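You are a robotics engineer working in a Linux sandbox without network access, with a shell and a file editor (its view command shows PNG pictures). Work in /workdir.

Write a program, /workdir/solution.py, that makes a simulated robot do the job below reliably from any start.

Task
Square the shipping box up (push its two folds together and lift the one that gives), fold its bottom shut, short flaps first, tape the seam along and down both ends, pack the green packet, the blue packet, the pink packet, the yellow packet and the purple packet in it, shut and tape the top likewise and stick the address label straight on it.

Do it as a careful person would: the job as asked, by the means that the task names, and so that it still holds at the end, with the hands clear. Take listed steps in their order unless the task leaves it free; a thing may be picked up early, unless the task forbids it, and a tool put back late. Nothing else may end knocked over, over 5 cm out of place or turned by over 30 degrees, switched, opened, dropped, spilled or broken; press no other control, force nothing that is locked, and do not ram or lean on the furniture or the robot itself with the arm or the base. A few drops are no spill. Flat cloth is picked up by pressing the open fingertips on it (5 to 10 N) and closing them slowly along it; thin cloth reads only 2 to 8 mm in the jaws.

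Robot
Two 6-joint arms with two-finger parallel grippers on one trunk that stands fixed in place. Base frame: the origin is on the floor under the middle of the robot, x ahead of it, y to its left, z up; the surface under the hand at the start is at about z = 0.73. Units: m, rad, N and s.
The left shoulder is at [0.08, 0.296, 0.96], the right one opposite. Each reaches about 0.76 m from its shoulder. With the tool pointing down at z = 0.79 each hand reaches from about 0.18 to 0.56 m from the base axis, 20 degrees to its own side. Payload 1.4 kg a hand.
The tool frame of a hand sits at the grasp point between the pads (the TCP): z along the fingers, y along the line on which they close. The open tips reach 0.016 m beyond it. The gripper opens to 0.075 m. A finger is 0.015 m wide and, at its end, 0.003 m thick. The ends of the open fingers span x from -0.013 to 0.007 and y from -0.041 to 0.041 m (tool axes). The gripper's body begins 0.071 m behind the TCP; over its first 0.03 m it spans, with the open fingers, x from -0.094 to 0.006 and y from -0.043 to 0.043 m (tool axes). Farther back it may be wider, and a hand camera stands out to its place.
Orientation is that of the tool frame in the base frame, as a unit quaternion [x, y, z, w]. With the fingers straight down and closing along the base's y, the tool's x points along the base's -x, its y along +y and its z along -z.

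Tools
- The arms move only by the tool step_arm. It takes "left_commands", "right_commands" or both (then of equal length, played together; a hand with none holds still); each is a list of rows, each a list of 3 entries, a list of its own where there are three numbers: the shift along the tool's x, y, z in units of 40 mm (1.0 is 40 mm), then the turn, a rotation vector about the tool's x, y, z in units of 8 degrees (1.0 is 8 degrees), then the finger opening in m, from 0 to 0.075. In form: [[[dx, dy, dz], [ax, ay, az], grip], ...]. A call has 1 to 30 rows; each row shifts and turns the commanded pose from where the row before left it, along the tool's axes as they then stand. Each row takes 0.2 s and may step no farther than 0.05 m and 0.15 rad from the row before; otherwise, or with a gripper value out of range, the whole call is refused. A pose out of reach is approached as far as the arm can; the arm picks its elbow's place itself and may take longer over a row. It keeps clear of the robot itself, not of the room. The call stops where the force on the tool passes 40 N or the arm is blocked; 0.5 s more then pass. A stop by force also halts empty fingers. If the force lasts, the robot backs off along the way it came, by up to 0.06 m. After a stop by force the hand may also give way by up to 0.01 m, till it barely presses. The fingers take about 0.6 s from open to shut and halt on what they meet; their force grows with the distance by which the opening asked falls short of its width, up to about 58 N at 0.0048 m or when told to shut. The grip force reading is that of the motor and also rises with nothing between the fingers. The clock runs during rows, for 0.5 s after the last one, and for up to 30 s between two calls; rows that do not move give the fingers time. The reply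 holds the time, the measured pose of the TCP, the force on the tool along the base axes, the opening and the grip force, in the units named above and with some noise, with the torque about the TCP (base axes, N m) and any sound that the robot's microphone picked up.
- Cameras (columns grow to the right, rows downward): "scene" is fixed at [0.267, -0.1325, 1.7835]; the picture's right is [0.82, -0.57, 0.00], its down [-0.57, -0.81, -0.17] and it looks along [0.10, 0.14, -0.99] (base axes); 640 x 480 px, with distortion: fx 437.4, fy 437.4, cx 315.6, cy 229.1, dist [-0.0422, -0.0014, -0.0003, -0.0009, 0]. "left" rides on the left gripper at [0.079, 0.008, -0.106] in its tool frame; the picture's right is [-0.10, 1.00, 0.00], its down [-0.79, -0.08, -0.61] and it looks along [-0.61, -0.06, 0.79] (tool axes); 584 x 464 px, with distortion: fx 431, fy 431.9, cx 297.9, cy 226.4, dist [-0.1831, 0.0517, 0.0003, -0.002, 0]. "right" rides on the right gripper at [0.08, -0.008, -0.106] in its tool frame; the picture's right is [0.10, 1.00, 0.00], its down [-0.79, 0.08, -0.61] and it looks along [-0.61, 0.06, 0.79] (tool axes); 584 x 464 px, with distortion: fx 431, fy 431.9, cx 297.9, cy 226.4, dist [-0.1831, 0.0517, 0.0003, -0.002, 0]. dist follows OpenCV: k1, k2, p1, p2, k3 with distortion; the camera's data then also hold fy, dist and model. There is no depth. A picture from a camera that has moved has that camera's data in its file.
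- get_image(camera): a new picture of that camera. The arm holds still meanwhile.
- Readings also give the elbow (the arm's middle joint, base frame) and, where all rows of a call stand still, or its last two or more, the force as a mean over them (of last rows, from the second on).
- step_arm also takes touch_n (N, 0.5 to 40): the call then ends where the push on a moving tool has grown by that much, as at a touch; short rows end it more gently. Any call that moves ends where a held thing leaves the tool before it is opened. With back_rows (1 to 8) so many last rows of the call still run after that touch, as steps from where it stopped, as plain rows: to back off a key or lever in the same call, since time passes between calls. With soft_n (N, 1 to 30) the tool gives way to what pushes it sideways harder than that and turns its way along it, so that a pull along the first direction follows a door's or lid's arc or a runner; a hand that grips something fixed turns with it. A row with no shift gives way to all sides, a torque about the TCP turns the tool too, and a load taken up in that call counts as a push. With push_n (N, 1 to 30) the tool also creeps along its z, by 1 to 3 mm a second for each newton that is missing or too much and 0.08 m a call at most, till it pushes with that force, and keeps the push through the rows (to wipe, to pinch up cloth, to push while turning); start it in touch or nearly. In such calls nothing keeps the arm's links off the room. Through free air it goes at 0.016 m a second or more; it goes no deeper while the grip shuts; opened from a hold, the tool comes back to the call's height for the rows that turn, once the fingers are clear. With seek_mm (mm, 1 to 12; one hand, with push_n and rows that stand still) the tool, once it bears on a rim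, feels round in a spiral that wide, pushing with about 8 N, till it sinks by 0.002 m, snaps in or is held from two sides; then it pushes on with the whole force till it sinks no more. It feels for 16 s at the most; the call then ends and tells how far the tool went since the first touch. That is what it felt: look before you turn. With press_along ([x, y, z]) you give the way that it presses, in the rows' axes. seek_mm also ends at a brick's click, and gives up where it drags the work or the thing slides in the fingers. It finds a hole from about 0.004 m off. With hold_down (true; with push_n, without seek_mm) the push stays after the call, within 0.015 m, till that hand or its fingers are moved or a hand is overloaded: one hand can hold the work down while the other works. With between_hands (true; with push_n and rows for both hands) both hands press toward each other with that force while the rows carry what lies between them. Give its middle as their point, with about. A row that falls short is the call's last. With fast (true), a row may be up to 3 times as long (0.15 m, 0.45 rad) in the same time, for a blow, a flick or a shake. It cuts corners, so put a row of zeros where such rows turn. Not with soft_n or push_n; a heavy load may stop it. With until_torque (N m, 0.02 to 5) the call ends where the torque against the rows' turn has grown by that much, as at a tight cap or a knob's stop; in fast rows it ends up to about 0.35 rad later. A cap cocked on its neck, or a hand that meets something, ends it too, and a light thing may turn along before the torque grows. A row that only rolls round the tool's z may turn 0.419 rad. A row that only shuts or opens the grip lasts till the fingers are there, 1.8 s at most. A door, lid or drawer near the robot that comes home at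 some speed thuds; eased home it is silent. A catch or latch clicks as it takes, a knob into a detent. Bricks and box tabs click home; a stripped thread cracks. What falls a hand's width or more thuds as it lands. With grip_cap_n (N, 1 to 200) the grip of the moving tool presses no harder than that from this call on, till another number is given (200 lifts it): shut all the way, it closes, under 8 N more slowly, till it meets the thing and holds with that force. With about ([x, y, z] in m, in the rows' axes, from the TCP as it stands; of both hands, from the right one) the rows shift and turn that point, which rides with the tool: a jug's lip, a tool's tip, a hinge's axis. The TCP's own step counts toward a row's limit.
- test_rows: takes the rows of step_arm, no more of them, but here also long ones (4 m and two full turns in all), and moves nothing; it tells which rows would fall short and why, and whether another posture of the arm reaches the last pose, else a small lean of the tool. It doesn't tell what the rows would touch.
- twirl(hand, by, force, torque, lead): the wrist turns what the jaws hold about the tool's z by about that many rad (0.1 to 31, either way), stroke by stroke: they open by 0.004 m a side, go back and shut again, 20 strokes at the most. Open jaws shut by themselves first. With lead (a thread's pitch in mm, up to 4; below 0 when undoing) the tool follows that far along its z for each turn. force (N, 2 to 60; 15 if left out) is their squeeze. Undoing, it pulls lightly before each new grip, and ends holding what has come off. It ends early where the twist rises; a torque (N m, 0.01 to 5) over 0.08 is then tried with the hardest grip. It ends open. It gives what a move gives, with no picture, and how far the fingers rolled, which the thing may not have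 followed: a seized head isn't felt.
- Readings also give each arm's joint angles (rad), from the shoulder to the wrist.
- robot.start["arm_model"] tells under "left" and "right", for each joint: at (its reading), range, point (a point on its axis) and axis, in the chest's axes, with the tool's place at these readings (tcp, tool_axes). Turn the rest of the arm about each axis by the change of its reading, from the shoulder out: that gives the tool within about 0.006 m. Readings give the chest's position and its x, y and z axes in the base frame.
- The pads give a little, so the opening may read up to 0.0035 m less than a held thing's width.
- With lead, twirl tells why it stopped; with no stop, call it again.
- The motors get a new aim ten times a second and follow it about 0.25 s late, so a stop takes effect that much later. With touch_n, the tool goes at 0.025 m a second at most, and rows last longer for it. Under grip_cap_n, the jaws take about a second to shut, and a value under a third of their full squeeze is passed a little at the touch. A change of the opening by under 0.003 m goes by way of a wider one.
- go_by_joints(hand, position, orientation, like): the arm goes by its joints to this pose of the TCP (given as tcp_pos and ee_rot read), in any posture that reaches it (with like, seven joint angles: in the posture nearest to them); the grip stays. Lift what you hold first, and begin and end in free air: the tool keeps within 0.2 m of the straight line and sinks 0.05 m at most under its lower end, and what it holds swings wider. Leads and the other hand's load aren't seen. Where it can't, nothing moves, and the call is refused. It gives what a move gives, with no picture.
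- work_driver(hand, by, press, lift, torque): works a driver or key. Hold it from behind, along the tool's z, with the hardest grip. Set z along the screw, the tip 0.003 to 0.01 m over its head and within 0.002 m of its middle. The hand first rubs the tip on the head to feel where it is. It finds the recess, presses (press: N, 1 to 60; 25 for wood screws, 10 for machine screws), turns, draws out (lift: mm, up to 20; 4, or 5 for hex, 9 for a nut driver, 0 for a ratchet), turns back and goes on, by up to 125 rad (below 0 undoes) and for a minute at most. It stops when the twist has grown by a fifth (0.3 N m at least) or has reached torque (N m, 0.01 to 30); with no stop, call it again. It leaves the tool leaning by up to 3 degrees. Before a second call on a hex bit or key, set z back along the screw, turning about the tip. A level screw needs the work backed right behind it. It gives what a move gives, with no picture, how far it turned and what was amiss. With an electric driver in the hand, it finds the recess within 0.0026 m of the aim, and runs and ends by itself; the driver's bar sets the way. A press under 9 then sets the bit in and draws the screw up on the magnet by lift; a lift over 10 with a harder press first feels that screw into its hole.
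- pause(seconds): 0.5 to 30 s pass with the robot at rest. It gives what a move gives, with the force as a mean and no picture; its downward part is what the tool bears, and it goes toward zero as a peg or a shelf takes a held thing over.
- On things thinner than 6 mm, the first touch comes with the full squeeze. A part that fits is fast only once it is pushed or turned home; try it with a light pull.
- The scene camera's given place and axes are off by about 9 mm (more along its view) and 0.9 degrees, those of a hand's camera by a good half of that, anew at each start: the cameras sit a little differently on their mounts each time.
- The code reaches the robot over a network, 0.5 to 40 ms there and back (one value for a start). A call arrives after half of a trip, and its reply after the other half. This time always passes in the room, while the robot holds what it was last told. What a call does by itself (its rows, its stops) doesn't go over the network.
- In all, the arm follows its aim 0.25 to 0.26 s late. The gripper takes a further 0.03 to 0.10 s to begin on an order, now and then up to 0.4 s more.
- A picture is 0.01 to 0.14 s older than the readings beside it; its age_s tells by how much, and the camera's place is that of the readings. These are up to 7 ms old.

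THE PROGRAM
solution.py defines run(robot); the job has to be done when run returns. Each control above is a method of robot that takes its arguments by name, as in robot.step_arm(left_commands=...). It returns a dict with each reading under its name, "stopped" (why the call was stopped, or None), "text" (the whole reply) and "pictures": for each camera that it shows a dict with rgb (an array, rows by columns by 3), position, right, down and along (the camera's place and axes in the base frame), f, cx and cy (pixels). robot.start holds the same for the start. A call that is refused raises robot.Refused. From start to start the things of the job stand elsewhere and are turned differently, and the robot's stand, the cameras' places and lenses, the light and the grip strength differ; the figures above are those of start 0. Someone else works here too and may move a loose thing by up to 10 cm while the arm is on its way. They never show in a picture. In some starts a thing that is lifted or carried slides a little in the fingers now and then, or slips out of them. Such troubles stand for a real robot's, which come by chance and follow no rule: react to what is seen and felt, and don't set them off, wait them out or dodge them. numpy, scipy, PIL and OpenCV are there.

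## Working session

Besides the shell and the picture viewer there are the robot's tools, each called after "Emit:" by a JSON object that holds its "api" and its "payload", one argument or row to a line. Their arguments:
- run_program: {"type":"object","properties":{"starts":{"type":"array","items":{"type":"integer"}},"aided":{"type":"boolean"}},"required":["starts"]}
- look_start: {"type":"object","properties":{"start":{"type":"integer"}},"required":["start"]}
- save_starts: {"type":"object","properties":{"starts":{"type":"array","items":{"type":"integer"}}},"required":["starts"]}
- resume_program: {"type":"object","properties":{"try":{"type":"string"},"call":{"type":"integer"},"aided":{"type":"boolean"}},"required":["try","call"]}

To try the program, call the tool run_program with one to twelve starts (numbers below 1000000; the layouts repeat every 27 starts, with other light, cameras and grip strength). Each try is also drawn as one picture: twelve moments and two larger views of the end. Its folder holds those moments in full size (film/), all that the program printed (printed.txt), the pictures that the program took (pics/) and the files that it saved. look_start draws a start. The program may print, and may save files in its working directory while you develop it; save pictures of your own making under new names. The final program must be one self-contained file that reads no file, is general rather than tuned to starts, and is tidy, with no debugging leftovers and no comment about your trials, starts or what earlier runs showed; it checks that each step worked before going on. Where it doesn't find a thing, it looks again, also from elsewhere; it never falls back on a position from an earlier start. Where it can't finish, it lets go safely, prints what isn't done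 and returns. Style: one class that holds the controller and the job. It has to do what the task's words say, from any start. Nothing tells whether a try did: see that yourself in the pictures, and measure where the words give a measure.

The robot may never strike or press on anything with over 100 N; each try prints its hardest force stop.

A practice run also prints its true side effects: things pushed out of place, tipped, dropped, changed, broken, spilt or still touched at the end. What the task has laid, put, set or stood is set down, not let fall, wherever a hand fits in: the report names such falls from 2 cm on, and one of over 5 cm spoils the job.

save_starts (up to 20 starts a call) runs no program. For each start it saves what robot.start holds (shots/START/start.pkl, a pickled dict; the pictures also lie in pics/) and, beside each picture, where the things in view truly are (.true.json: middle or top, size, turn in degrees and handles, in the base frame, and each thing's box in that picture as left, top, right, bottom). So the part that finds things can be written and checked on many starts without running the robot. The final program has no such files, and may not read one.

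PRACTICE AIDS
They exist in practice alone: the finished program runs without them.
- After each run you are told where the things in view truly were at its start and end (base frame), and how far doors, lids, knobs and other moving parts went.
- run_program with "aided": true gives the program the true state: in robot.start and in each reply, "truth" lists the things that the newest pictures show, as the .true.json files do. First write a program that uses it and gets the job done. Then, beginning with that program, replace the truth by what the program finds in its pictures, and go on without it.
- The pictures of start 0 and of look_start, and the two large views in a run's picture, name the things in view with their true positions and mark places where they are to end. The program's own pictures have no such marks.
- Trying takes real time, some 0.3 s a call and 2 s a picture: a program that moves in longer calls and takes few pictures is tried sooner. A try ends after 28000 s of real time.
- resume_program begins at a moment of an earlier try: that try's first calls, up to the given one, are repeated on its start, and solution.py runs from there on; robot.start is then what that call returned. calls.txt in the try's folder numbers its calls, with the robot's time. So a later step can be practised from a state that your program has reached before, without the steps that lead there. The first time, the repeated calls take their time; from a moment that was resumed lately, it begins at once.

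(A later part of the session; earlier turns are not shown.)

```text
truly, at the end (base frame, m): shipping box middle [0.369, 0.193, 0.782], turned 35.0 degrees; address label middle [0.395, 0.152, 0.835], turned -54.0 degrees; small tub middle [0.09, 0.648, 1.0], turned 90.0 degrees; shipping box front top flap middle [0.394, 0.158, 0.833], turned to 90.2 degrees (shut 90.0, open 0.0); shipping box right top flap middle [0.487, 0.168, 0.828], turned to 91.2 degrees (shut 90.0, open 0.0); shipping box left top flap middle [0.357, 0.08, 0.827], turned to 92.3 degrees (shut 90.0, open 0.0); shipping box back top flap middle [0.45, 0.09, 0.833], turned to 90.1 degrees (shut 90.0, open 0.0); shipping box right wall middle [0.521, 0.194, 0.782], turned to 87.7 degrees (shut 90.0, open 0.0)
truly, parts that move: shipping box front bottom flap turns from 90 (shut) to 0 (open) degrees: 0 at the start, -0.2 to 90.3 on the way, 90 at the end; shipping box left bottom flap turns from 90 (shut) to 0 (open) degrees: 0 at the start, 0 to 149.6 on the way, 89.7 at the end; shipping box left wall turns from 90 (shut) to 0 (open) degrees: 2 at the start, 2 to 135 on the way, 87.7 at the end; shipping box back bottom flap turns from 90 (shut) to 0 (open) degrees: 0 at the start, 0 to 90.3 on the way, 90 at the end; shipping box back wall turns from 90 (shut) to 0 (open) degrees: 178 at the start, 45 to 178 on the way, 92.3 at the end; shipping box right wall turns from 90 (shut) to 0 (open) degrees: 2 at the start, 2 to 135 on the way, 87.7 at the end; shipping box left top flap turns from 90 (shut) to 0 (open) degrees: 0 at the start, 0 to 152.3 on the way, 92.3 at the end; shipping box front top flap turns from 90 (shut) to 0 (open) degrees: 0 at the start, -0.4 to 90.3 on the way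, 90.2 at the end
packing the green packet: the fingers have missed the green packet
The box is packed, taped and labelled.

start 207: the program ran to its end; ended at 1150 s after 483 calls; force stops 0; side effects: none; picture: runs/065_start207/film.png
truly, at the start (base frame, m): shipping box middle [0.415, 0.235, 0.732], turned -90.0 degrees; green packet middle [0.61, 0.32, 0.746], turned -87.0 degrees; shipping box inside top [0.37, 0.235, 0.818], turned -90.0 degrees; blue packet middle [0.652, 0.022, 0.745], turned -179.0 degrees; pink packet middle [0.645, 0.102, 0.742], turned 34.0 degrees; yellow packet middle [0.632, -0.137, 0.744], turned -128.0 degrees; purple packet middle [0.324, -0.164, 0.742], turned -134.0 degrees; address label middle [0.48, -0.15, 0.805], turned -90.0 degrees; small tub middle [0.04, 0.698, 1.0], turned 90.0 degrees; tub's lid middle [0.04, 0.698, 1.048], turned 90.0 degrees; red rag middle [0.505, -0.588, 0.747]; red tape gun middle [0.474, 0.459, 0.759], turned 10.0 degrees; white rag tray middle [0.635, -0.585, 0.742], turned -90.0 degrees; label feeder middle [0.506, -0.15, 0.767], turned -90.0 degrees; shipping box left bottom flap middle [0.325, 0.27, 0.739], turned to 0.0 degrees (shut 90.0, open 0.0); shipping box left wall middle [0.415, 0.27, 0.739], turned to 2.0 degrees (shut 90.0, open 0.0)
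truly, at the end (base frame, m): shipping box middle [0.353, 0.199, 0.782], turned 38.0 degrees; address label middle [0.373, 0.156, 0.835], turned -52.0 degrees; shipping box front top flap middle [0.379, 0.164, 0.833], turned to 90.3 degrees (shut 90.0, open 0.0); tub's lid middle [0.04, 0.698, 1.048], turned 90.0 degrees; small tub middle [0.04, 0.698, 1.0], turned 90.0 degrees; shipping box right top flap middle [0.47, 0.179, 0.829], turned to 90.2 degrees (shut 90.0, open 0.0); red tape gun middle [0.471, 0.456, 0.759], turned 11.0 degrees; shipping box left top flap middle [0.345, 0.083, 0.828], turned to 91.0 degrees (shut 90.0, open 0.0); shipping box back top flap middle [0.435, 0.097, 0.833], turned to 90.1 degrees (shut 90.0, open 0.0); shipping box right wall middle [0.503, 0.206, 0.782], turned to 89.0 degrees (shut 90.0, open 0.0)
truly, parts that move: shipping box left bottom flap turns from 90 (shut) to 0 (open) degrees: 0 at the start, 0 to 144.6 on the way, 89.7 at the end; shipping box left wall turns from 90 (shut) to 0 (open) degrees: 2 at the start, 2 to 135 on the way, 89 at the end; shipping box front bottom flap turns from 90 (shut) to 0 (open) degrees: 0 at the start, -0.4 to 90.4 on the way, 90 at the end; shipping box left top flap turns from 90 (shut) to 0 (open) degrees: 0 at the start, 0 to 150.2 on the way, 91 at the end; shipping box front top flap turns from 90 (shut) to 0 (open) degrees: 0 at the start, -0.1 to 90.3 on the way, 90.3 at the end; shipping box back wall turns from 90 (shut) to 0 (open) degrees: 178 at the start, 45 to 178 on the way, 91 at the end; shipping box back top flap turns from 90 (shut) to 0 (open) degrees: 0 at the start, -0.9 to 90.3 on the way, 90.1 at the end; shipping box back bottom flap turns from 90 (shut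) to 0 (open) degrees: 0 at the start, 0 to 90.3 on the way, 90 at the end
The box is packed, taped and labelled.

start 208: the program ran to its end; ended at 621 s after 427 calls; force stops 0; side effects: none; picture: runs/065_start208/film.png
truly, at the start (base frame, m): shipping box middle [0.413, 0.243, 0.732], turned -82.0 degrees; green packet middle [0.695, 0.371, 0.746], turned -80.0 degrees; shipping box inside top [0.369, 0.237, 0.818], turned -82.0 degrees; blue packet middle [0.69, 0.16, 0.745], turned -1.0 degrees; pink packet middle [0.636, 0.059, 0.742], turned -27.0 degrees; yellow packet middle [0.664, -0.052, 0.744], turned -24.0 degrees; purple packet middle [0.412, -0.116, 0.742], turned 56.0 degrees; address label middle [0.518, -0.101, 0.805], turned -88.0 degrees; red rag middle [0.555, -0.538, 0.747]; shipping box left bottom flap middle [0.319, 0.265, 0.739], turned to 0.0 degrees (shut 90.0, open 0.0); shipping box left wall middle [0.408, 0.278, 0.739], turned to 2.0 degrees (shut 90.0, open 0.0); shipping box front bottom flap middle [0.32, 0.23, 0.732], turned to 0.0 degrees (shut 90.0, open 0.0); white rag tray middle [0.685, -0.535, 0.742], turned -90.0 degrees; red tape gun middle [0.538, 0.551, 0.759], turned -9.0 degrees; label feeder middle [0.544, -0.101, 0.767], turned -88.0 degrees; shipping box left top flap middle [0.497, 0.29, 0.739], turned to 0.0 degrees (shut 90.0, open 0.0)
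truly, at the end (base frame, m): shipping box middle [0.413, 0.243, 0.732], turned -82.0 degrees; green packet middle [0.695, 0.371, 0.746], turned -80.0 degrees; shipping box inside top [0.369, 0.237, 0.818], turned -82.0 degrees; blue packet middle [0.69, 0.16, 0.745], turned -1.0 degrees; pink packet middle [0.636, 0.059, 0.742], turned -27.0 degrees; yellow packet middle [0.664, -0.052, 0.744], turned -24.0 degrees; purple packet middle [0.412, -0.116, 0.742], turned 56.0 degrees; address label middle [0.518, -0.101, 0.805], turned -88.0 degrees; shipping box left bottom flap middle [0.319, 0.265, 0.739], turned to 0.0 degrees (shut 90.0, open 0.0); shipping box left wall middle [0.408, 0.278, 0.739], turned to 2.0 degrees (shut 90.0, open 0.0); shipping box front bottom flap middle [0.32, 0.23, 0.732], turned to 0.0 degrees (shut 90.0, open 0.0); shipping box left top flap middle [0.497, 0.29, 0.739], turned to 0.0 degrees (shut 90.0, open 0.0); shipping box front top flap middle [0.506, 0.256, 0.732], turned to 0.0 degrees (shut 90.0, open 0.0)
truly, parts that move: shipping box left bottom flap turns from 90 (shut) to 0 (open) degrees: 0 at the start, 0 to 0 on the way, 0 at the end; shipping box left wall turns from 90 (shut) to 0 (open) degrees: 2 at the start, 2 to 2 on the way, 2 at the end; shipping box front bottom flap turns from 90 (shut) to 0 (open) degrees: 0 at the start, 0 to 0 on the way, 0 at the end; shipping box left top flap turns from 90 (shut) to 0 (open) degrees: 0 at the start, 0 to 0 on the way, 0 at the end; shipping box front top flap turns from 90 (shut) to 0 (open) degrees: 0 at the start, 0 to 0 on the way, 0 at the end; shipping box back wall turns from 90 (shut) to 0 (open) degrees: 178 at the start, 178 to 178 on the way, 178 at the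 end; shipping box back top flap turns from 90 (shut) to 0 (open) degrees: 0 at the start, 0 to 0 on the way, 0 at the end; shipping box back bottom flap turns from 90 (shut) to 0 (open) degrees: 0 at the start, 0 to 0 on the way, 0 at the end
finding the things: the label isn't in sight
finding the things: the label isn't in sight
finding the things: the label isn't in sight
finding the things: the label isn't in sight
finding the things: the label isn't in sight
finding the things: the label isn't in sight
finding the things: the label isn't in sight
Not done: finding the things, squaring the box, sealing the bottom, laying the tape gun down, turning the box over, packing the green packet, packing the blue packet, packing the pink packet, packing the yellow packet, packing the purple packet, sealing the top, laying the tape gun down, sticking the label

start 209: the program ran to its end; ended at 800 s after 341 calls; force stops 0; side effects: pack bath salts was dropped, not set down; green packet was let fall 10 cm into its place; picture: runs/065_start209/film.png
truly, at the start (base frame, m): shipping box middle [0.465, 0.235, 0.732], turned -90.0 degrees; green packet middle [0.691, 0.31, 0.746], turned -61.0 degrees; shipping box inside top [0.42, 0.235, 0.818], turned -90.0 degrees; blue packet middle [0.679, 0.186, 0.745], turned -24.0 degrees; pink packet middle [0.657, 0.088, 0.742], turned -86.0 degrees; yellow packet middle [0.694, -0.023, 0.744], turned -129.0 degrees; purple packet middle [0.368, -0.111, 0.742], turned -108.0 degrees; address label middle [0.53, -0.15, 0.805], turned -90.0 degrees; shipping box left bottom flap middle [0.375, 0.27, 0.739], turned to 0.0 degrees (shut 90.0, open 0.0); shipping box front bottom flap middle [0.371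, 0.235, 0.732], turned to 0.0 degrees (shut 90.0, open 0.0); shipping box left wall middle [0.465, 0.27, 0.739], turned to 2.0 degrees (shut 90.0, open 0.0); shipping box left top flap middle [0.555, 0.27, 0.739], turned to 0.0 degrees (shut 90.0, open 0.0); shipping box front top flap middle [0.559, 0.235, 0.732], turned to 0.0 degrees (shut 90.0, open 0.0); red tape gun middle [0.524, 0.459, 0.759], turned 10.0 degrees; shipping box back bottom flap middle [0.371, 0.065, 0.742], turned to 0.0 degrees (shut 90.0, open 0.0); shipping box back wall middle [0.465, 0.065, 0.742], turned to 178.0 degrees (shut 90.0, open 0.0)
truly, at the end (base frame, m): shipping box middle [0.285, 0.132, 0.782], turned 77.0 degrees; green packet middle [0.455, 0.522, 0.755], turned -168.0 degrees; shipping box inside top [0.37, 0.112, 0.738], turned 77.0 degrees; blue packet middle [0.679, 0.186, 0.745], turned -24.0 degrees; pink packet middle [0.657, 0.088, 0.742], turned -86.0 degrees; yellow packet middle [0.694, -0.023, 0.744], turned -129.0 degrees; purple packet middle [0.368, -0.111, 0.742], turned -108.0 degrees; address label middle [0.53, -0.15, 0.805], turned -90.0 degrees; shipping box right top flap middle [0.398, 0.233, 0.872], turned to 0.0 degrees (shut 90.0, open 0.0); shipping box front top flap middle [0.285, 0.132, 0.876], turned to 0.3 degrees (shut 90.0, open 0.0); shipping box right wall middle [0.398, 0.233, 0.782], turned to 88.2 degrees (shut 90.0, open 0.0); shipping box back top flap middle [0.455, 0.097, 0.876], turned to 0.8 degrees (shut 90.0, open 0.0); shipping box right bottom flap middle [0.389, 0.191, 0.736], turned to 90.7 degrees (shut 90.0, open 0.0); shipping box left top flap middle [0.342, -0.004, 0.872], turned to 0.0 degrees (shut 90.0, open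 0.0); red tape gun middle [0.523, 0.456, 0.759], turned 10.0 degrees
truly, parts that move: shipping box left bottom flap turns from 90 (shut) to 0 (open) degrees: 0 at the start, 0 to 149.3 on the way, 89.9 at the end; shipping box front bottom flap turns from 90 (shut) to 0 (open) degrees: 0 at the start, -1.5 to 90.3 on the way, 90.2 at the end; shipping box left wall turns from 90 (shut) to 0 (open) degrees: 2 at the start, 2 to 135 on the way, 88.2 at the end; shipping box left top flap turns from 90 (shut) to 0 (open) degrees: 0 at the start, 0 to 0 on the way, 0 at the end; shipping box front top flap turns from 90 (shut) to 0 (open) degrees: 0 at the start, -1.1 to 2.4 on the way, 0.3 at the end; shipping box back bottom flap turns from 90 (shut) to 0 (open) degrees: 0 at the start, -1.4 to 90.4 on the way, 90.2 at the end; shipping box back wall turns from 90 (shut) to 0 (open) degrees: 178 at the start, 45 to 178 on the way, 91.8 at the end; shipping box back top flap turns from 90 (shut) to 0 (open) degrees: 0 at the start, 0 to 0.9 on the way, 0.8 at the end
packing the green packet: the left hand catches on its way down
packing the green packet: the left hand catches on its way down
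packing the green packet: the left hand catches on its way down
packing the green packet: the left hand catches on its way down
packing the green packet: the left hand catches on its way down
packing the green packet: the left hand catches on its way down
packing the green packet: the left hand catches on its way down
Not done: packing the green packet, packing the blue packet, packing the pink packet, packing the yellow packet, packing the purple packet, sealing the top, laying the tape gun down, sticking the label

start 210: the program ran to its end; ended at 1478 s after 596 calls; force stops 0; side effects: none; picture: runs/065_start210/film.png
truly, at the start (base frame, m): shipping box middle [0.37, 0.286, 0.732], turned -90.0 degrees; green packet middle [0.58, 0.377, 0.746], turned -16.0 degrees; shipping box inside top [0.326, 0.285, 0.818], turned -90.0 degrees; blue packet middle [0.568, 0.235, 0.745], turned 173.0 degrees; pink packet middle [0.6, 0.14, 0.742], turned -133.0 degrees; yellow packet middle [0.485, -0.073, 0.744], turned 112.0 degrees; purple packet middle [0.245, -0.098, 0.742], turned 101.0 degrees; address label middle [0.339, -0.076, 0.805], turned -89.0 degrees; label feeder middle [0.365, -0.076, 0.767], turned -89.0 degrees; shipping box back bottom flap middle [0.277, 0.115, 0.742], turned to 0.0 degrees (shut 90.0, open 0.0); shipping box back wall middle [0.371, 0.116, 0.742], turned to 178.0 degrees (shut 90.0, open 0.0); shipping box left bottom flap middle [0.28, 0.32, 0.739], turned to 0.0 degrees (shut 90.0, open 0.0); shipping box front bottom flap middle [0.277, 0.285, 0.732], turned to 0.0 degrees (shut 90.0, open 0.0); shipping box left wall middle [0.37, 0.321, 0.739], turned to 2.0 degrees (shut 90.0, open 0.0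); shipping box back top flap middle [0.465, 0.116, 0.742], turned to 0.0 degrees (shut 90.0, open 0.0); shipping box left top flap middle [0.46, 0.321, 0.739], turned to 0.0 degrees (shut 90.0, open 0.0)
truly, at the end (base frame, m): green packet middle [0.288, 0.179, 0.753], turned -101.0 degrees; blue packet middle [0.403, 0.149, 0.751], turned 79.0 degrees; pink packet middle [0.344, 0.163, 0.747], turned 77.0 degrees; yellow packet middle [0.307, 0.17, 0.783], turned 169.0 degrees; purple packet middle [0.254, -0.069, 0.742], turned 101.0 degrees; address label middle [0.339, -0.076, 0.805], turned -89.0 degrees; shipping box right top flap middle [0.37, 0.287, 0.872], turned to 0.1 degrees (shut 90.0, open 0.0); shipping box front top flap middle [0.263, 0.187, 0.876], turned to 0.6 degrees (shut 90.0, open 0.0); shipping box right wall middle [0.37, 0.287, 0.782], turned to 92.0 degrees (shut 90.0, open 0.0); shipping box back top flap middle [0.431, 0.148, 0.876], turned to 0.9 degrees (shut 90.0, open 0.0); shipping box right bottom flap middle [0.36, 0.245, 0.735], turned to 89.7 degrees (shut 90.0, open 0.0); red tape gun middle [0.41, 0.531, 0.759], turned 15.0 degrees; red rag middle [0.455, -0.538, 0.747]; shipping box front bottom flap middle [0.305, 0.178, 0.732], turned to 90.0 degrees (shut 90.0, open 0.0); shipping box left top flap middle [0.324, 0.048, 0.872], turned to 1.2 degrees (shut 90.0, open 0.0); shipping box back wall middle [0.432, 0.148, 0.782], turned to 88.0 degrees (shut 90.0, open 0.0)
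truly, parts that move: shipping box back bottom flap turns from 90 (shut) to 0 (open) degrees: 0 at the start, -0.6 to 90.3 on the way, 90 at the end; shipping box back wall turns from 90 (shut) to 0 (open) degrees: 178 at the start, 45 to 178 on the way, 88 at the end; shipping box left bottom flap turns from 90 (shut) to 0 (open) degrees: 0 at the start, 0 to 149.1 on the way, 89.7 at the end; shipping box front bottom flap turns from 90 (shut) to 0 (open) degrees: 0 at the start, 0 to 90.3 on the way, 90 at the end; shipping box left wall turns from 90 (shut) to 0 (open) degrees: 2 at the start, 2 to 135 on the way, 92 at the end; shipping box back top flap turns from 90 (shut) to 0 (open) degrees: 0 at the start, 0 to 2.1 on the way, 0.9 at the end; shipping box left top flap turns from 90 (shut) to 0 (open) degrees: 0 at the start, 0 to 1.2 on the way, 1.2 at the end; shipping box front top flap turns from 90 (shut) to 0 (open) degrees: 0 at the start, -0.6 to 0.7 on the way, 0.6 at the end
squaring the box: stopped in row 3 (right hand): the arm was blocked (hand on something outside); the commanded pose is now the measured one
squaring the box: stopped in row 3 (right hand): the arm was blocked; the commanded pose is now the measured one
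squaring the box: stopped in row 3 (right hand): the arm was blocked; the commanded pose is now the measured one
squaring the box: stopped in row 3 (right hand): the arm was blocked; the commanded pose is now the measured one
squaring the box: stopped in row 3 (right hand): the arm was blocked; the commanded pose is now the measured one
sealing the bottom: the tape has a gap
packing the blue packet: the fingers have missed the blue packet
packing the purple packet: the purple packet is out of reach
packing the purple packet: the purple packet is out of reach
packing the purple packet: the purple packet is out of reach
packing the purple packet: the purple packet is out of reach
packing the purple packet: the purple packet is out of reach
packing the purple packet: the purple packet is out of reach
packing the purple packet: the purple packet is out of reach
Not done: packing the purple packet, sealing the top, laying the tape gun down, sticking the label

start 211: the program ran to its end; ended at 1135 s after 470 calls; force stops 0; side effects: none; picture: runs/065_start211/film.png
truly, at the start (base frame, m): shipping box middle [0.412, 0.156, 0.732], turned -83.0 degrees; green packet middle [0.679, 0.279, 0.746], turned -82.0 degrees; shipping box inside top [0.367, 0.151, 0.818], turned -83.0 degrees; blue packet middle [0.686, 0.167, 0.745], turned -100.0 degrees; pink packet middle [0.671, 0.071, 0.742], turned -2.0 degrees; yellow packet middle [0.703, -0.078, 0.744], turned 161.0 degrees; purple packet middle [0.421, -0.203, 0.742], turned -27.0 degrees; address label middle [0.523, -0.191, 0.805], turned -96.0 degrees; shipping box left bottom flap middle [0.318, 0.18, 0.739], turned to 0.0 degrees (shut 90.0, open 0.0); shipping box front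 bottom flap middle [0.318, 0.145, 0.732], turned to 0.0 degrees (shut 90.0, open 0.0); shipping box left wall middle [0.407, 0.191, 0.739], turned to 2.0 degrees (shut 90.0, open 0.0); shipping box back bottom flap middle [0.339, -0.024, 0.742], turned to 0.0 degrees (shut 90.0, open 0.0); red rag middle [0.555, -0.638, 0.747]; shipping box left top flap middle [0.496, 0.202, 0.739], turned to 0.0 degrees (shut 90.0, open 0.0); shipping box back wall middle [0.432, -0.013, 0.742], turned to 178.0 degrees (shut 90.0, open 0.0); shipping box front top flap middle [0.505, 0.167, 0.732], turned to 0.0 degrees (shut 90.0, open 0.0)
truly, at the end (base frame, m): shipping box middle [0.356, 0.205, 0.782], turned 34.0 degrees; address label middle [0.379, 0.163, 0.835], turned -56.0 degrees; tub's lid middle [0.09, 0.648, 1.048], turned 90.0 degrees; small tub middle [0.09, 0.648, 1.0], turned 90.0 degrees; shipping box front top flap middle [0.381, 0.169, 0.833], turned to 90.3 degrees (shut 90.0, open 0.0); shipping box right top flap middle [0.472, 0.177, 0.828], turned to 91.8 degrees (shut 90.0, open 0.0); shipping box left top flap middle [0.341, 0.09, 0.829], turned to 90.8 degrees (shut 90.0, open 0.0); shipping box back top flap middle [0.433, 0.099, 0.833], turned to 90.1 degrees (shut 90.0, open 0.0); shipping box right wall middle [0.508, 0.202, 0.782], turned to 88.6 degrees (shut 90.0, open 0.0)
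truly, parts that move: shipping box left bottom flap turns from 90 (shut) to 0 (open) degrees: 0 at the start, 0 to 154.3 on the way, 89.8 at the end; shipping box front bottom flap turns from 90 (shut) to 0 (open) degrees: 0 at the start, -0.1 to 90.4 on the way, 90.1 at the end; shipping box left wall turns from 90 (shut) to 0 (open) degrees: 2 at the start, 2 to 135 on the way, 88.6 at the end; shipping box back bottom flap turns from 90 (shut) to 0 (open) degrees: 0 at the start, 0 to 90.3 on the way, 90 at the end; shipping box left top flap turns from 90 (shut) to 0 (open) degrees: 0 at the start, 0 to 150.1 on the way, 90.8 at the end; shipping box back wall turns from 90 (shut) to 0 (open) degrees: 178 at the start, 45 to 178 on the way, 91.4 at the end; shipping box front top flap turns from 90 (shut) to 0 (open) degrees: 0 at the start, -0.7 to 90.3 on the way, 90.3 at the end; shipping box back top flap turns from 90 (shut) to 0 (open) degrees: 0 at the start, -0.8 to 90.3 on the way, 90.1 at the end
The box is packed, taped and labelled.
```

```bash
cd /workdir && ls runs | tail -14 && cat runs/065_start208/printed.txt | head -30 && ls runs/065_start208/pics | head -40
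```

```text
064_start182
064_start186
065_start200
065_start201
065_start202
065_start203
065_start204
065_start205
065_start206
065_start207
065_start208
065_start209
065_start210
065_start211
finding the things: the label isn't in sight
finding the things: the label isn't in sight
finding the things: the label isn't in sight
finding the things: the label isn't in sight
finding the things: the label isn't in sight
finding the things: the label isn't in sight
finding the things: the label isn't in sight
Not done: finding the things, squaring the box, sealing the bottom, laying the tape gun down, turning the box over, packing the green packet, packing the blue packet, packing the pink packet, packing the yellow packet, packing the purple packet, sealing the top, laying the tape gun down, sticking the label
000_left.json
000_left.png
000_right.json
000_right.png
000_scene.json
000_scene.png
002_scene.json
002_scene.png
005_left.json
005_left.png
009_left.json
009_left.png
012_left.json
012_left.png
016_left.json
016_left.png
020_left.json
020_left.png
023_left.json
023_left.png
027_left.json
027_left.png
031_left.json
031_left.png
034_left.json
034_left.png
039_right.json
039_right.png
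042_right.json
042_right.png
046_right.json
046_right.png
049_right.json
049_right.png
053_right.json
053_right.png
056_right.json
056_right.png
060_right.json
060_right.png
```

```bash
cd /workdir && cat src/42_find.py
```

```text
    # ---------------------------------------------------------------- finding the things

    def get_bearings(self):
        """Calibrate the arms and the cameras, and find the box, the table's edge and the things on it."""
        self.fixed, self.box, self.things = list(FIXED), None, {}
        views, points = self.calibrate()
        self.grey = {name: self.table_grey([view for view in views if view["name"] == name]) for name in self.lens}
        rot, shift = self.level(views)
        self.shift_frame(rot, shift, views)
        self.fixed.append(self.find_leaflet(points @ rot.T + shift))
        for name in ("label", "gun", *PACKETS):
            anywhere = np.array([PLAN_X.mean(), PLAN_Y.mean(), HEIGHTS[name]]), UPRIGHT
            found = self.locate(name, views[:1], anywhere, 1.0)
            found = self.locate(name, views, found.pose, 0.01, 1) if found.sure else self.locate(name, views, anywhere, 1.0)
            self.check(found.sure, "the %s isn't in sight" % NAMES[name])
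            self.things[name] = found.pose
        self.gun_home, self.edge = self.things["gun"], self.find_table_edge(views[0])
        self.rim = min(centre[1] for centre, _ in self.things.values()) - 0.02
        furniture = np.array([self.edge - 0.23, 0.77, 0.5]), UPRIGHT, np.array([0.2, 0.3, 0.47])  # beside the robot
        self.fixed.append(furniture)

    def level(self, views):
        """Find the flat box, and tilt the frame till the box lies level on the table. Returns the turn and the shift."""
        score, _, guess = self.search("box", views[0], lambda *values: self.panels(self.lying_box(*values)),
                                      (PLAN_X.mean(), PLAN_Y.mean(), 0), range(-45, 46, 10), 0.4, self.fixed)
        box = self.lying_box(*guess)
        values, share = self.fit("box", views, lambda *values: self.panels(box._replace(
            centre=box.centre + values[:3], rot=turn(values[3:]) @ box.rot)), np.zeros(6), [0.02] * 3 + [0.05] * 3, self.fixed)
        self.check(score > 0.5 and share > 0.5, "the flat box isn't in sight")
        rot = turn(values[3:] * [-1, -1, 0])
        self.box = self.lying_box(*guess[:2] + values[:2], guess[2] + np.degrees(values[5]))
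        return rot, self.box.centre - rot @ (box.centre + values[:3])

    def find_leaflet(self, points):
        """The leaflet that leans behind the work, as a wide wall through the features on it."""
        points, best = points[(points > [self.box.centre[0] + 0.15, -0.12, TABLE + 0.04]).all(1)], []
        for _ in range(300 * (len(points) > 8)):
            a, b, c = points[self.random.choice(len(points), 3, replace=False)]
            normal = unit(cross(b - a, c - a) + 1e-9)
            on = points[np.abs((points - a) @ normal) < 0.004]
            if abs(normal[0]) > 0.6 and len(on) > len(best):
                best = on
        self.check(len(best) >= 8, "the leaflet isn't in sight")
        normal = np.linalg.svd(best - best.mean(0))[2][2]
        rot = axes(Z - normal * normal[2], Y - normal * normal[1])
        foot = best.mean(0) - rot[:, 2] * (best[:, 2].mean() - TABLE) / rot[2, 2]
        return foot + rot @ [0.003, 0, 0.17], rot, np.array([0.003, 0.33, 0.17])

    def find_table_edge(self, view):
        """How far ahead the table begins: the farthest long line with something darker on its near side."""
        known = self.in_sight(view, self.solids(), TABLE) * (self.cover(view, self.panels(self.box), TABLE) == 0)
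        bright, columns = self.plan(view, self.colours(view)[..., 2], TABLE), np.flatnonzero(np.abs(PLAN_Y - 0.2) < 0.38)
        steps = np.where(np.minimum(known[3:], known[:-3]) > 0, np.minimum(bright[3:] - bright[:-3], 0.3), 0.0)
        lines = [(steps[np.round(row + slope * (columns - columns.mean())).astype(int), columns].mean(), PLAN_X[row + 2])
                 for row in range(15, int((self.box.centre[0] - PLAN_X[0]) / CELL)) for slope in np.linspace(-0.07, 0.07, 15)]
        return max([x for strength, x in lines if strength > max(0.06, 0.9 * max(lines)[0])], default=0.2)

    def locate(self, name, views, expected, reach, searched=None):
        """Search some of the views within reach of an expected pose, or state of the box, and fit the outline in all."""
        hiders, most = self.solids(but=[name]), {"box": 30, "gun": 180}.get(name, 90) * (reach > 0.02)
        may_skew = name == "box" and len(views) > 1 and not expected.flaps.any() and expected.skew > 20
        spread = [0.01, 0.01, 8] + [8] * bool(may_skew)

        def pose(x, y, yaw, skewed=0.0):
            centre, rot = np.array([x, y, expected[0][2]]), about(Z, yaw) @ expected[1]
            return self.set_on_table(Box(centre, rot, expected.skew + skewed, expected.flaps)) if name == "box" else (centre, rot)

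        def shape(*values):
            return self.panels(pose(*values)) if name == "box" else placed(OUTLINES[name], *pose(*values))

        score, seen, place = max((self.search(name, view, shape, (*expected[0][:2], 0), range(-most, most + 1, 12), reach, hiders)
                                  for view in views[:searched]), key=lambda found: found[0] + 0.3 * found[1])
        values, share = self.fit(name, views, shape, [*place, 0][:len(spread)], spread, hiders)
        merit = score / max(seen, 0.25) + 2 * share
        sure = seen > 0.25 and score > 0.05 * seen and (share > 0.5 and merit > 1.35 or share > 0.42 and merit > 1.7)
        return Sighting(sure, merit, seen, pose(*values))

    def pose_of(self, name):
        return self.box if name == "box" else self.things[name]

    def landings(self, name):
        """The ways in which a thing may lie on the table at its last place: a packet also on its side or its end."""
        centre, rot = self.things[name]
        if name not in PACKETS:
            return [(np.r_[centre[:2], HEIGHTS[name]], rot)]
        return [(np.r_[centre[:2], TABLE + np.abs(lying[2]) @ PACKETS[name] / 2], lying)
                for lying in (UPRIGHT, about(X, 90), about(Y, 90))]

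    def follow(self, name, views, tolerance):
        """Look for a thing where it is expected, then all round. Notes its pose if that is off by more than a tolerance.

        Returns the share of it that is in sight, and whether it has moved or gone.
        """
        states = [self.box, *self.maybe] if name == "box" else [self.things[name]]
        found = Sighting(False, -np.inf, 0.0, None)
        for guesses, reach in ((states, 0.0), (states, 0.01), (states, 0.15) if name == "box" else (self.landings(name), 0.5)):
            found = max([found] + [self.locate(name, views, guess, reach) for guess in guesses], key=lambda found: found[:2])
            if reach or found.merit > 2:
                if found.sure or found.seen < 0.5 and name not in self.lost:
                    break
                self.lost.add(name)
        if not found.sure or name != "box" and found.seen < 0.45 and np.linalg.norm(found.pose[0] - states[0][0]) > 0.025:
            return 0.0, name in self.lost
        self.lost.discard(name)
        turned = np.linalg.norm(turn_of(found.pose[1] @ states[0][1].T))
        off = np.linalg.norm(found.pose[0] - states[0][0]) + turned * (0.1 if name in ("box", "gun") else 0.03)
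        if off > (0.012 if found.seen < 0.6 and (tolerance or name != "box") else tolerance):
            if name == "box":
                self.box = found.pose
            else:
                self.things[name] = found.pose
        return found.seen, bool(off > 0.025)

    def survey(self, name, views, tolerance):
        """Follow a thing in some views and the others in the first. Returns its share in sight, and which have moved."""
        seen, moved = self.follow(name, views, tolerance)
        others = [other for other in ("box", *self.things) if other != name and other not in self.holding.values()]
        astray = [other for other in others if self.follow(other, views[:1], 0.007)[1] and other not in self.lost]
        return seen, [name] * moved + astray

    def take_stock(self, name="box", closely=False):
        """Bring the poses up to date. Till the wanted thing is well in sight, the arms make way and then look for themselves."""
        for count, hand in enumerate((None, None) * (not closely) + self.free_hands() * 3, 2 * closely):
            if count == 1:
                self.park()
            around = self.pose_of(name)[0] + self.random.normal(0, 0.012 * count, 3) * [1, 1, 0]
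            views = [self.look("scene")] + (self.peek(hand, around) if hand else [])
            if self.survey(name, views, 0.0)[0] > (0.3 if count else 0.8 if self.maybe else 0.6):
                self.maybe = []
                return
        raise Setback("the %s isn't in sight" % NAMES[name])

    def confirm(self, name, hand):
        """See that things are where they were; a small one is also looked at from the hand that goes for it."""
        views = [self.look(camera) for camera in (["scene"] if name == "box" else ["scene", hand])]
        moved = self.survey(name, views, 0.004 if name == "box" else 0.0)[1] if self.alarms < 3 else []
        self.alarms = self.alarms + 1 if moved else 0
        self.check(not moved, "not where it was: " + ", ".join(moved))

    def peek(self, hand, point, nearest=0.22):
        """A picture of a point from a hand, if it finds a place from which the point shows above its fingers."""
        self.park(OTHER[hand])
        scene, (eye, lens), other = self.blocks(), self.mount[hand], self.body(OTHER[hand], self.goal[OTHER[hand]])
        ahead = heading(point - ARM_ROOT * [1, SIDE[hand], 1])

        def judge(floor, yaw, pitch, roll, distance):
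            sight = about(Z, yaw) @ about(Y, 90 + pitch) @ about(Z, roll)
            place, tool = point - sight[:, 2] * distance, sight @ about(X, -13) @ lens.T
            hidden = self.first_hit(place, (point + 0.1 * (place - point))[None], scene)[0] < 1
            score, route, path = self.rate(hand, [Way(place - tool @ eye, tool, self.grip[hand])], [scene], [other], floor)
            return score - hidden, route, path

        choice = self.best_of(judge, [ahead - 45, 35, -180, nearest], [ahead + 45, 85, 180, nearest + 0.15], enough=1.4)
        if choice.score < 0.7:
            return []
        self.travel(hand, choice.path[0])
        return [self.look(hand)]

    def park(self, *hands):
        """Move some hands, or both, out of the way, unless they are holding the flaps."""
        for hand in sorted(set(hands or HANDS) & set(self.free_hands()), key=lambda hand: -self.pose(hand)[0][2]):
            self.travel(hand, PARK)
```

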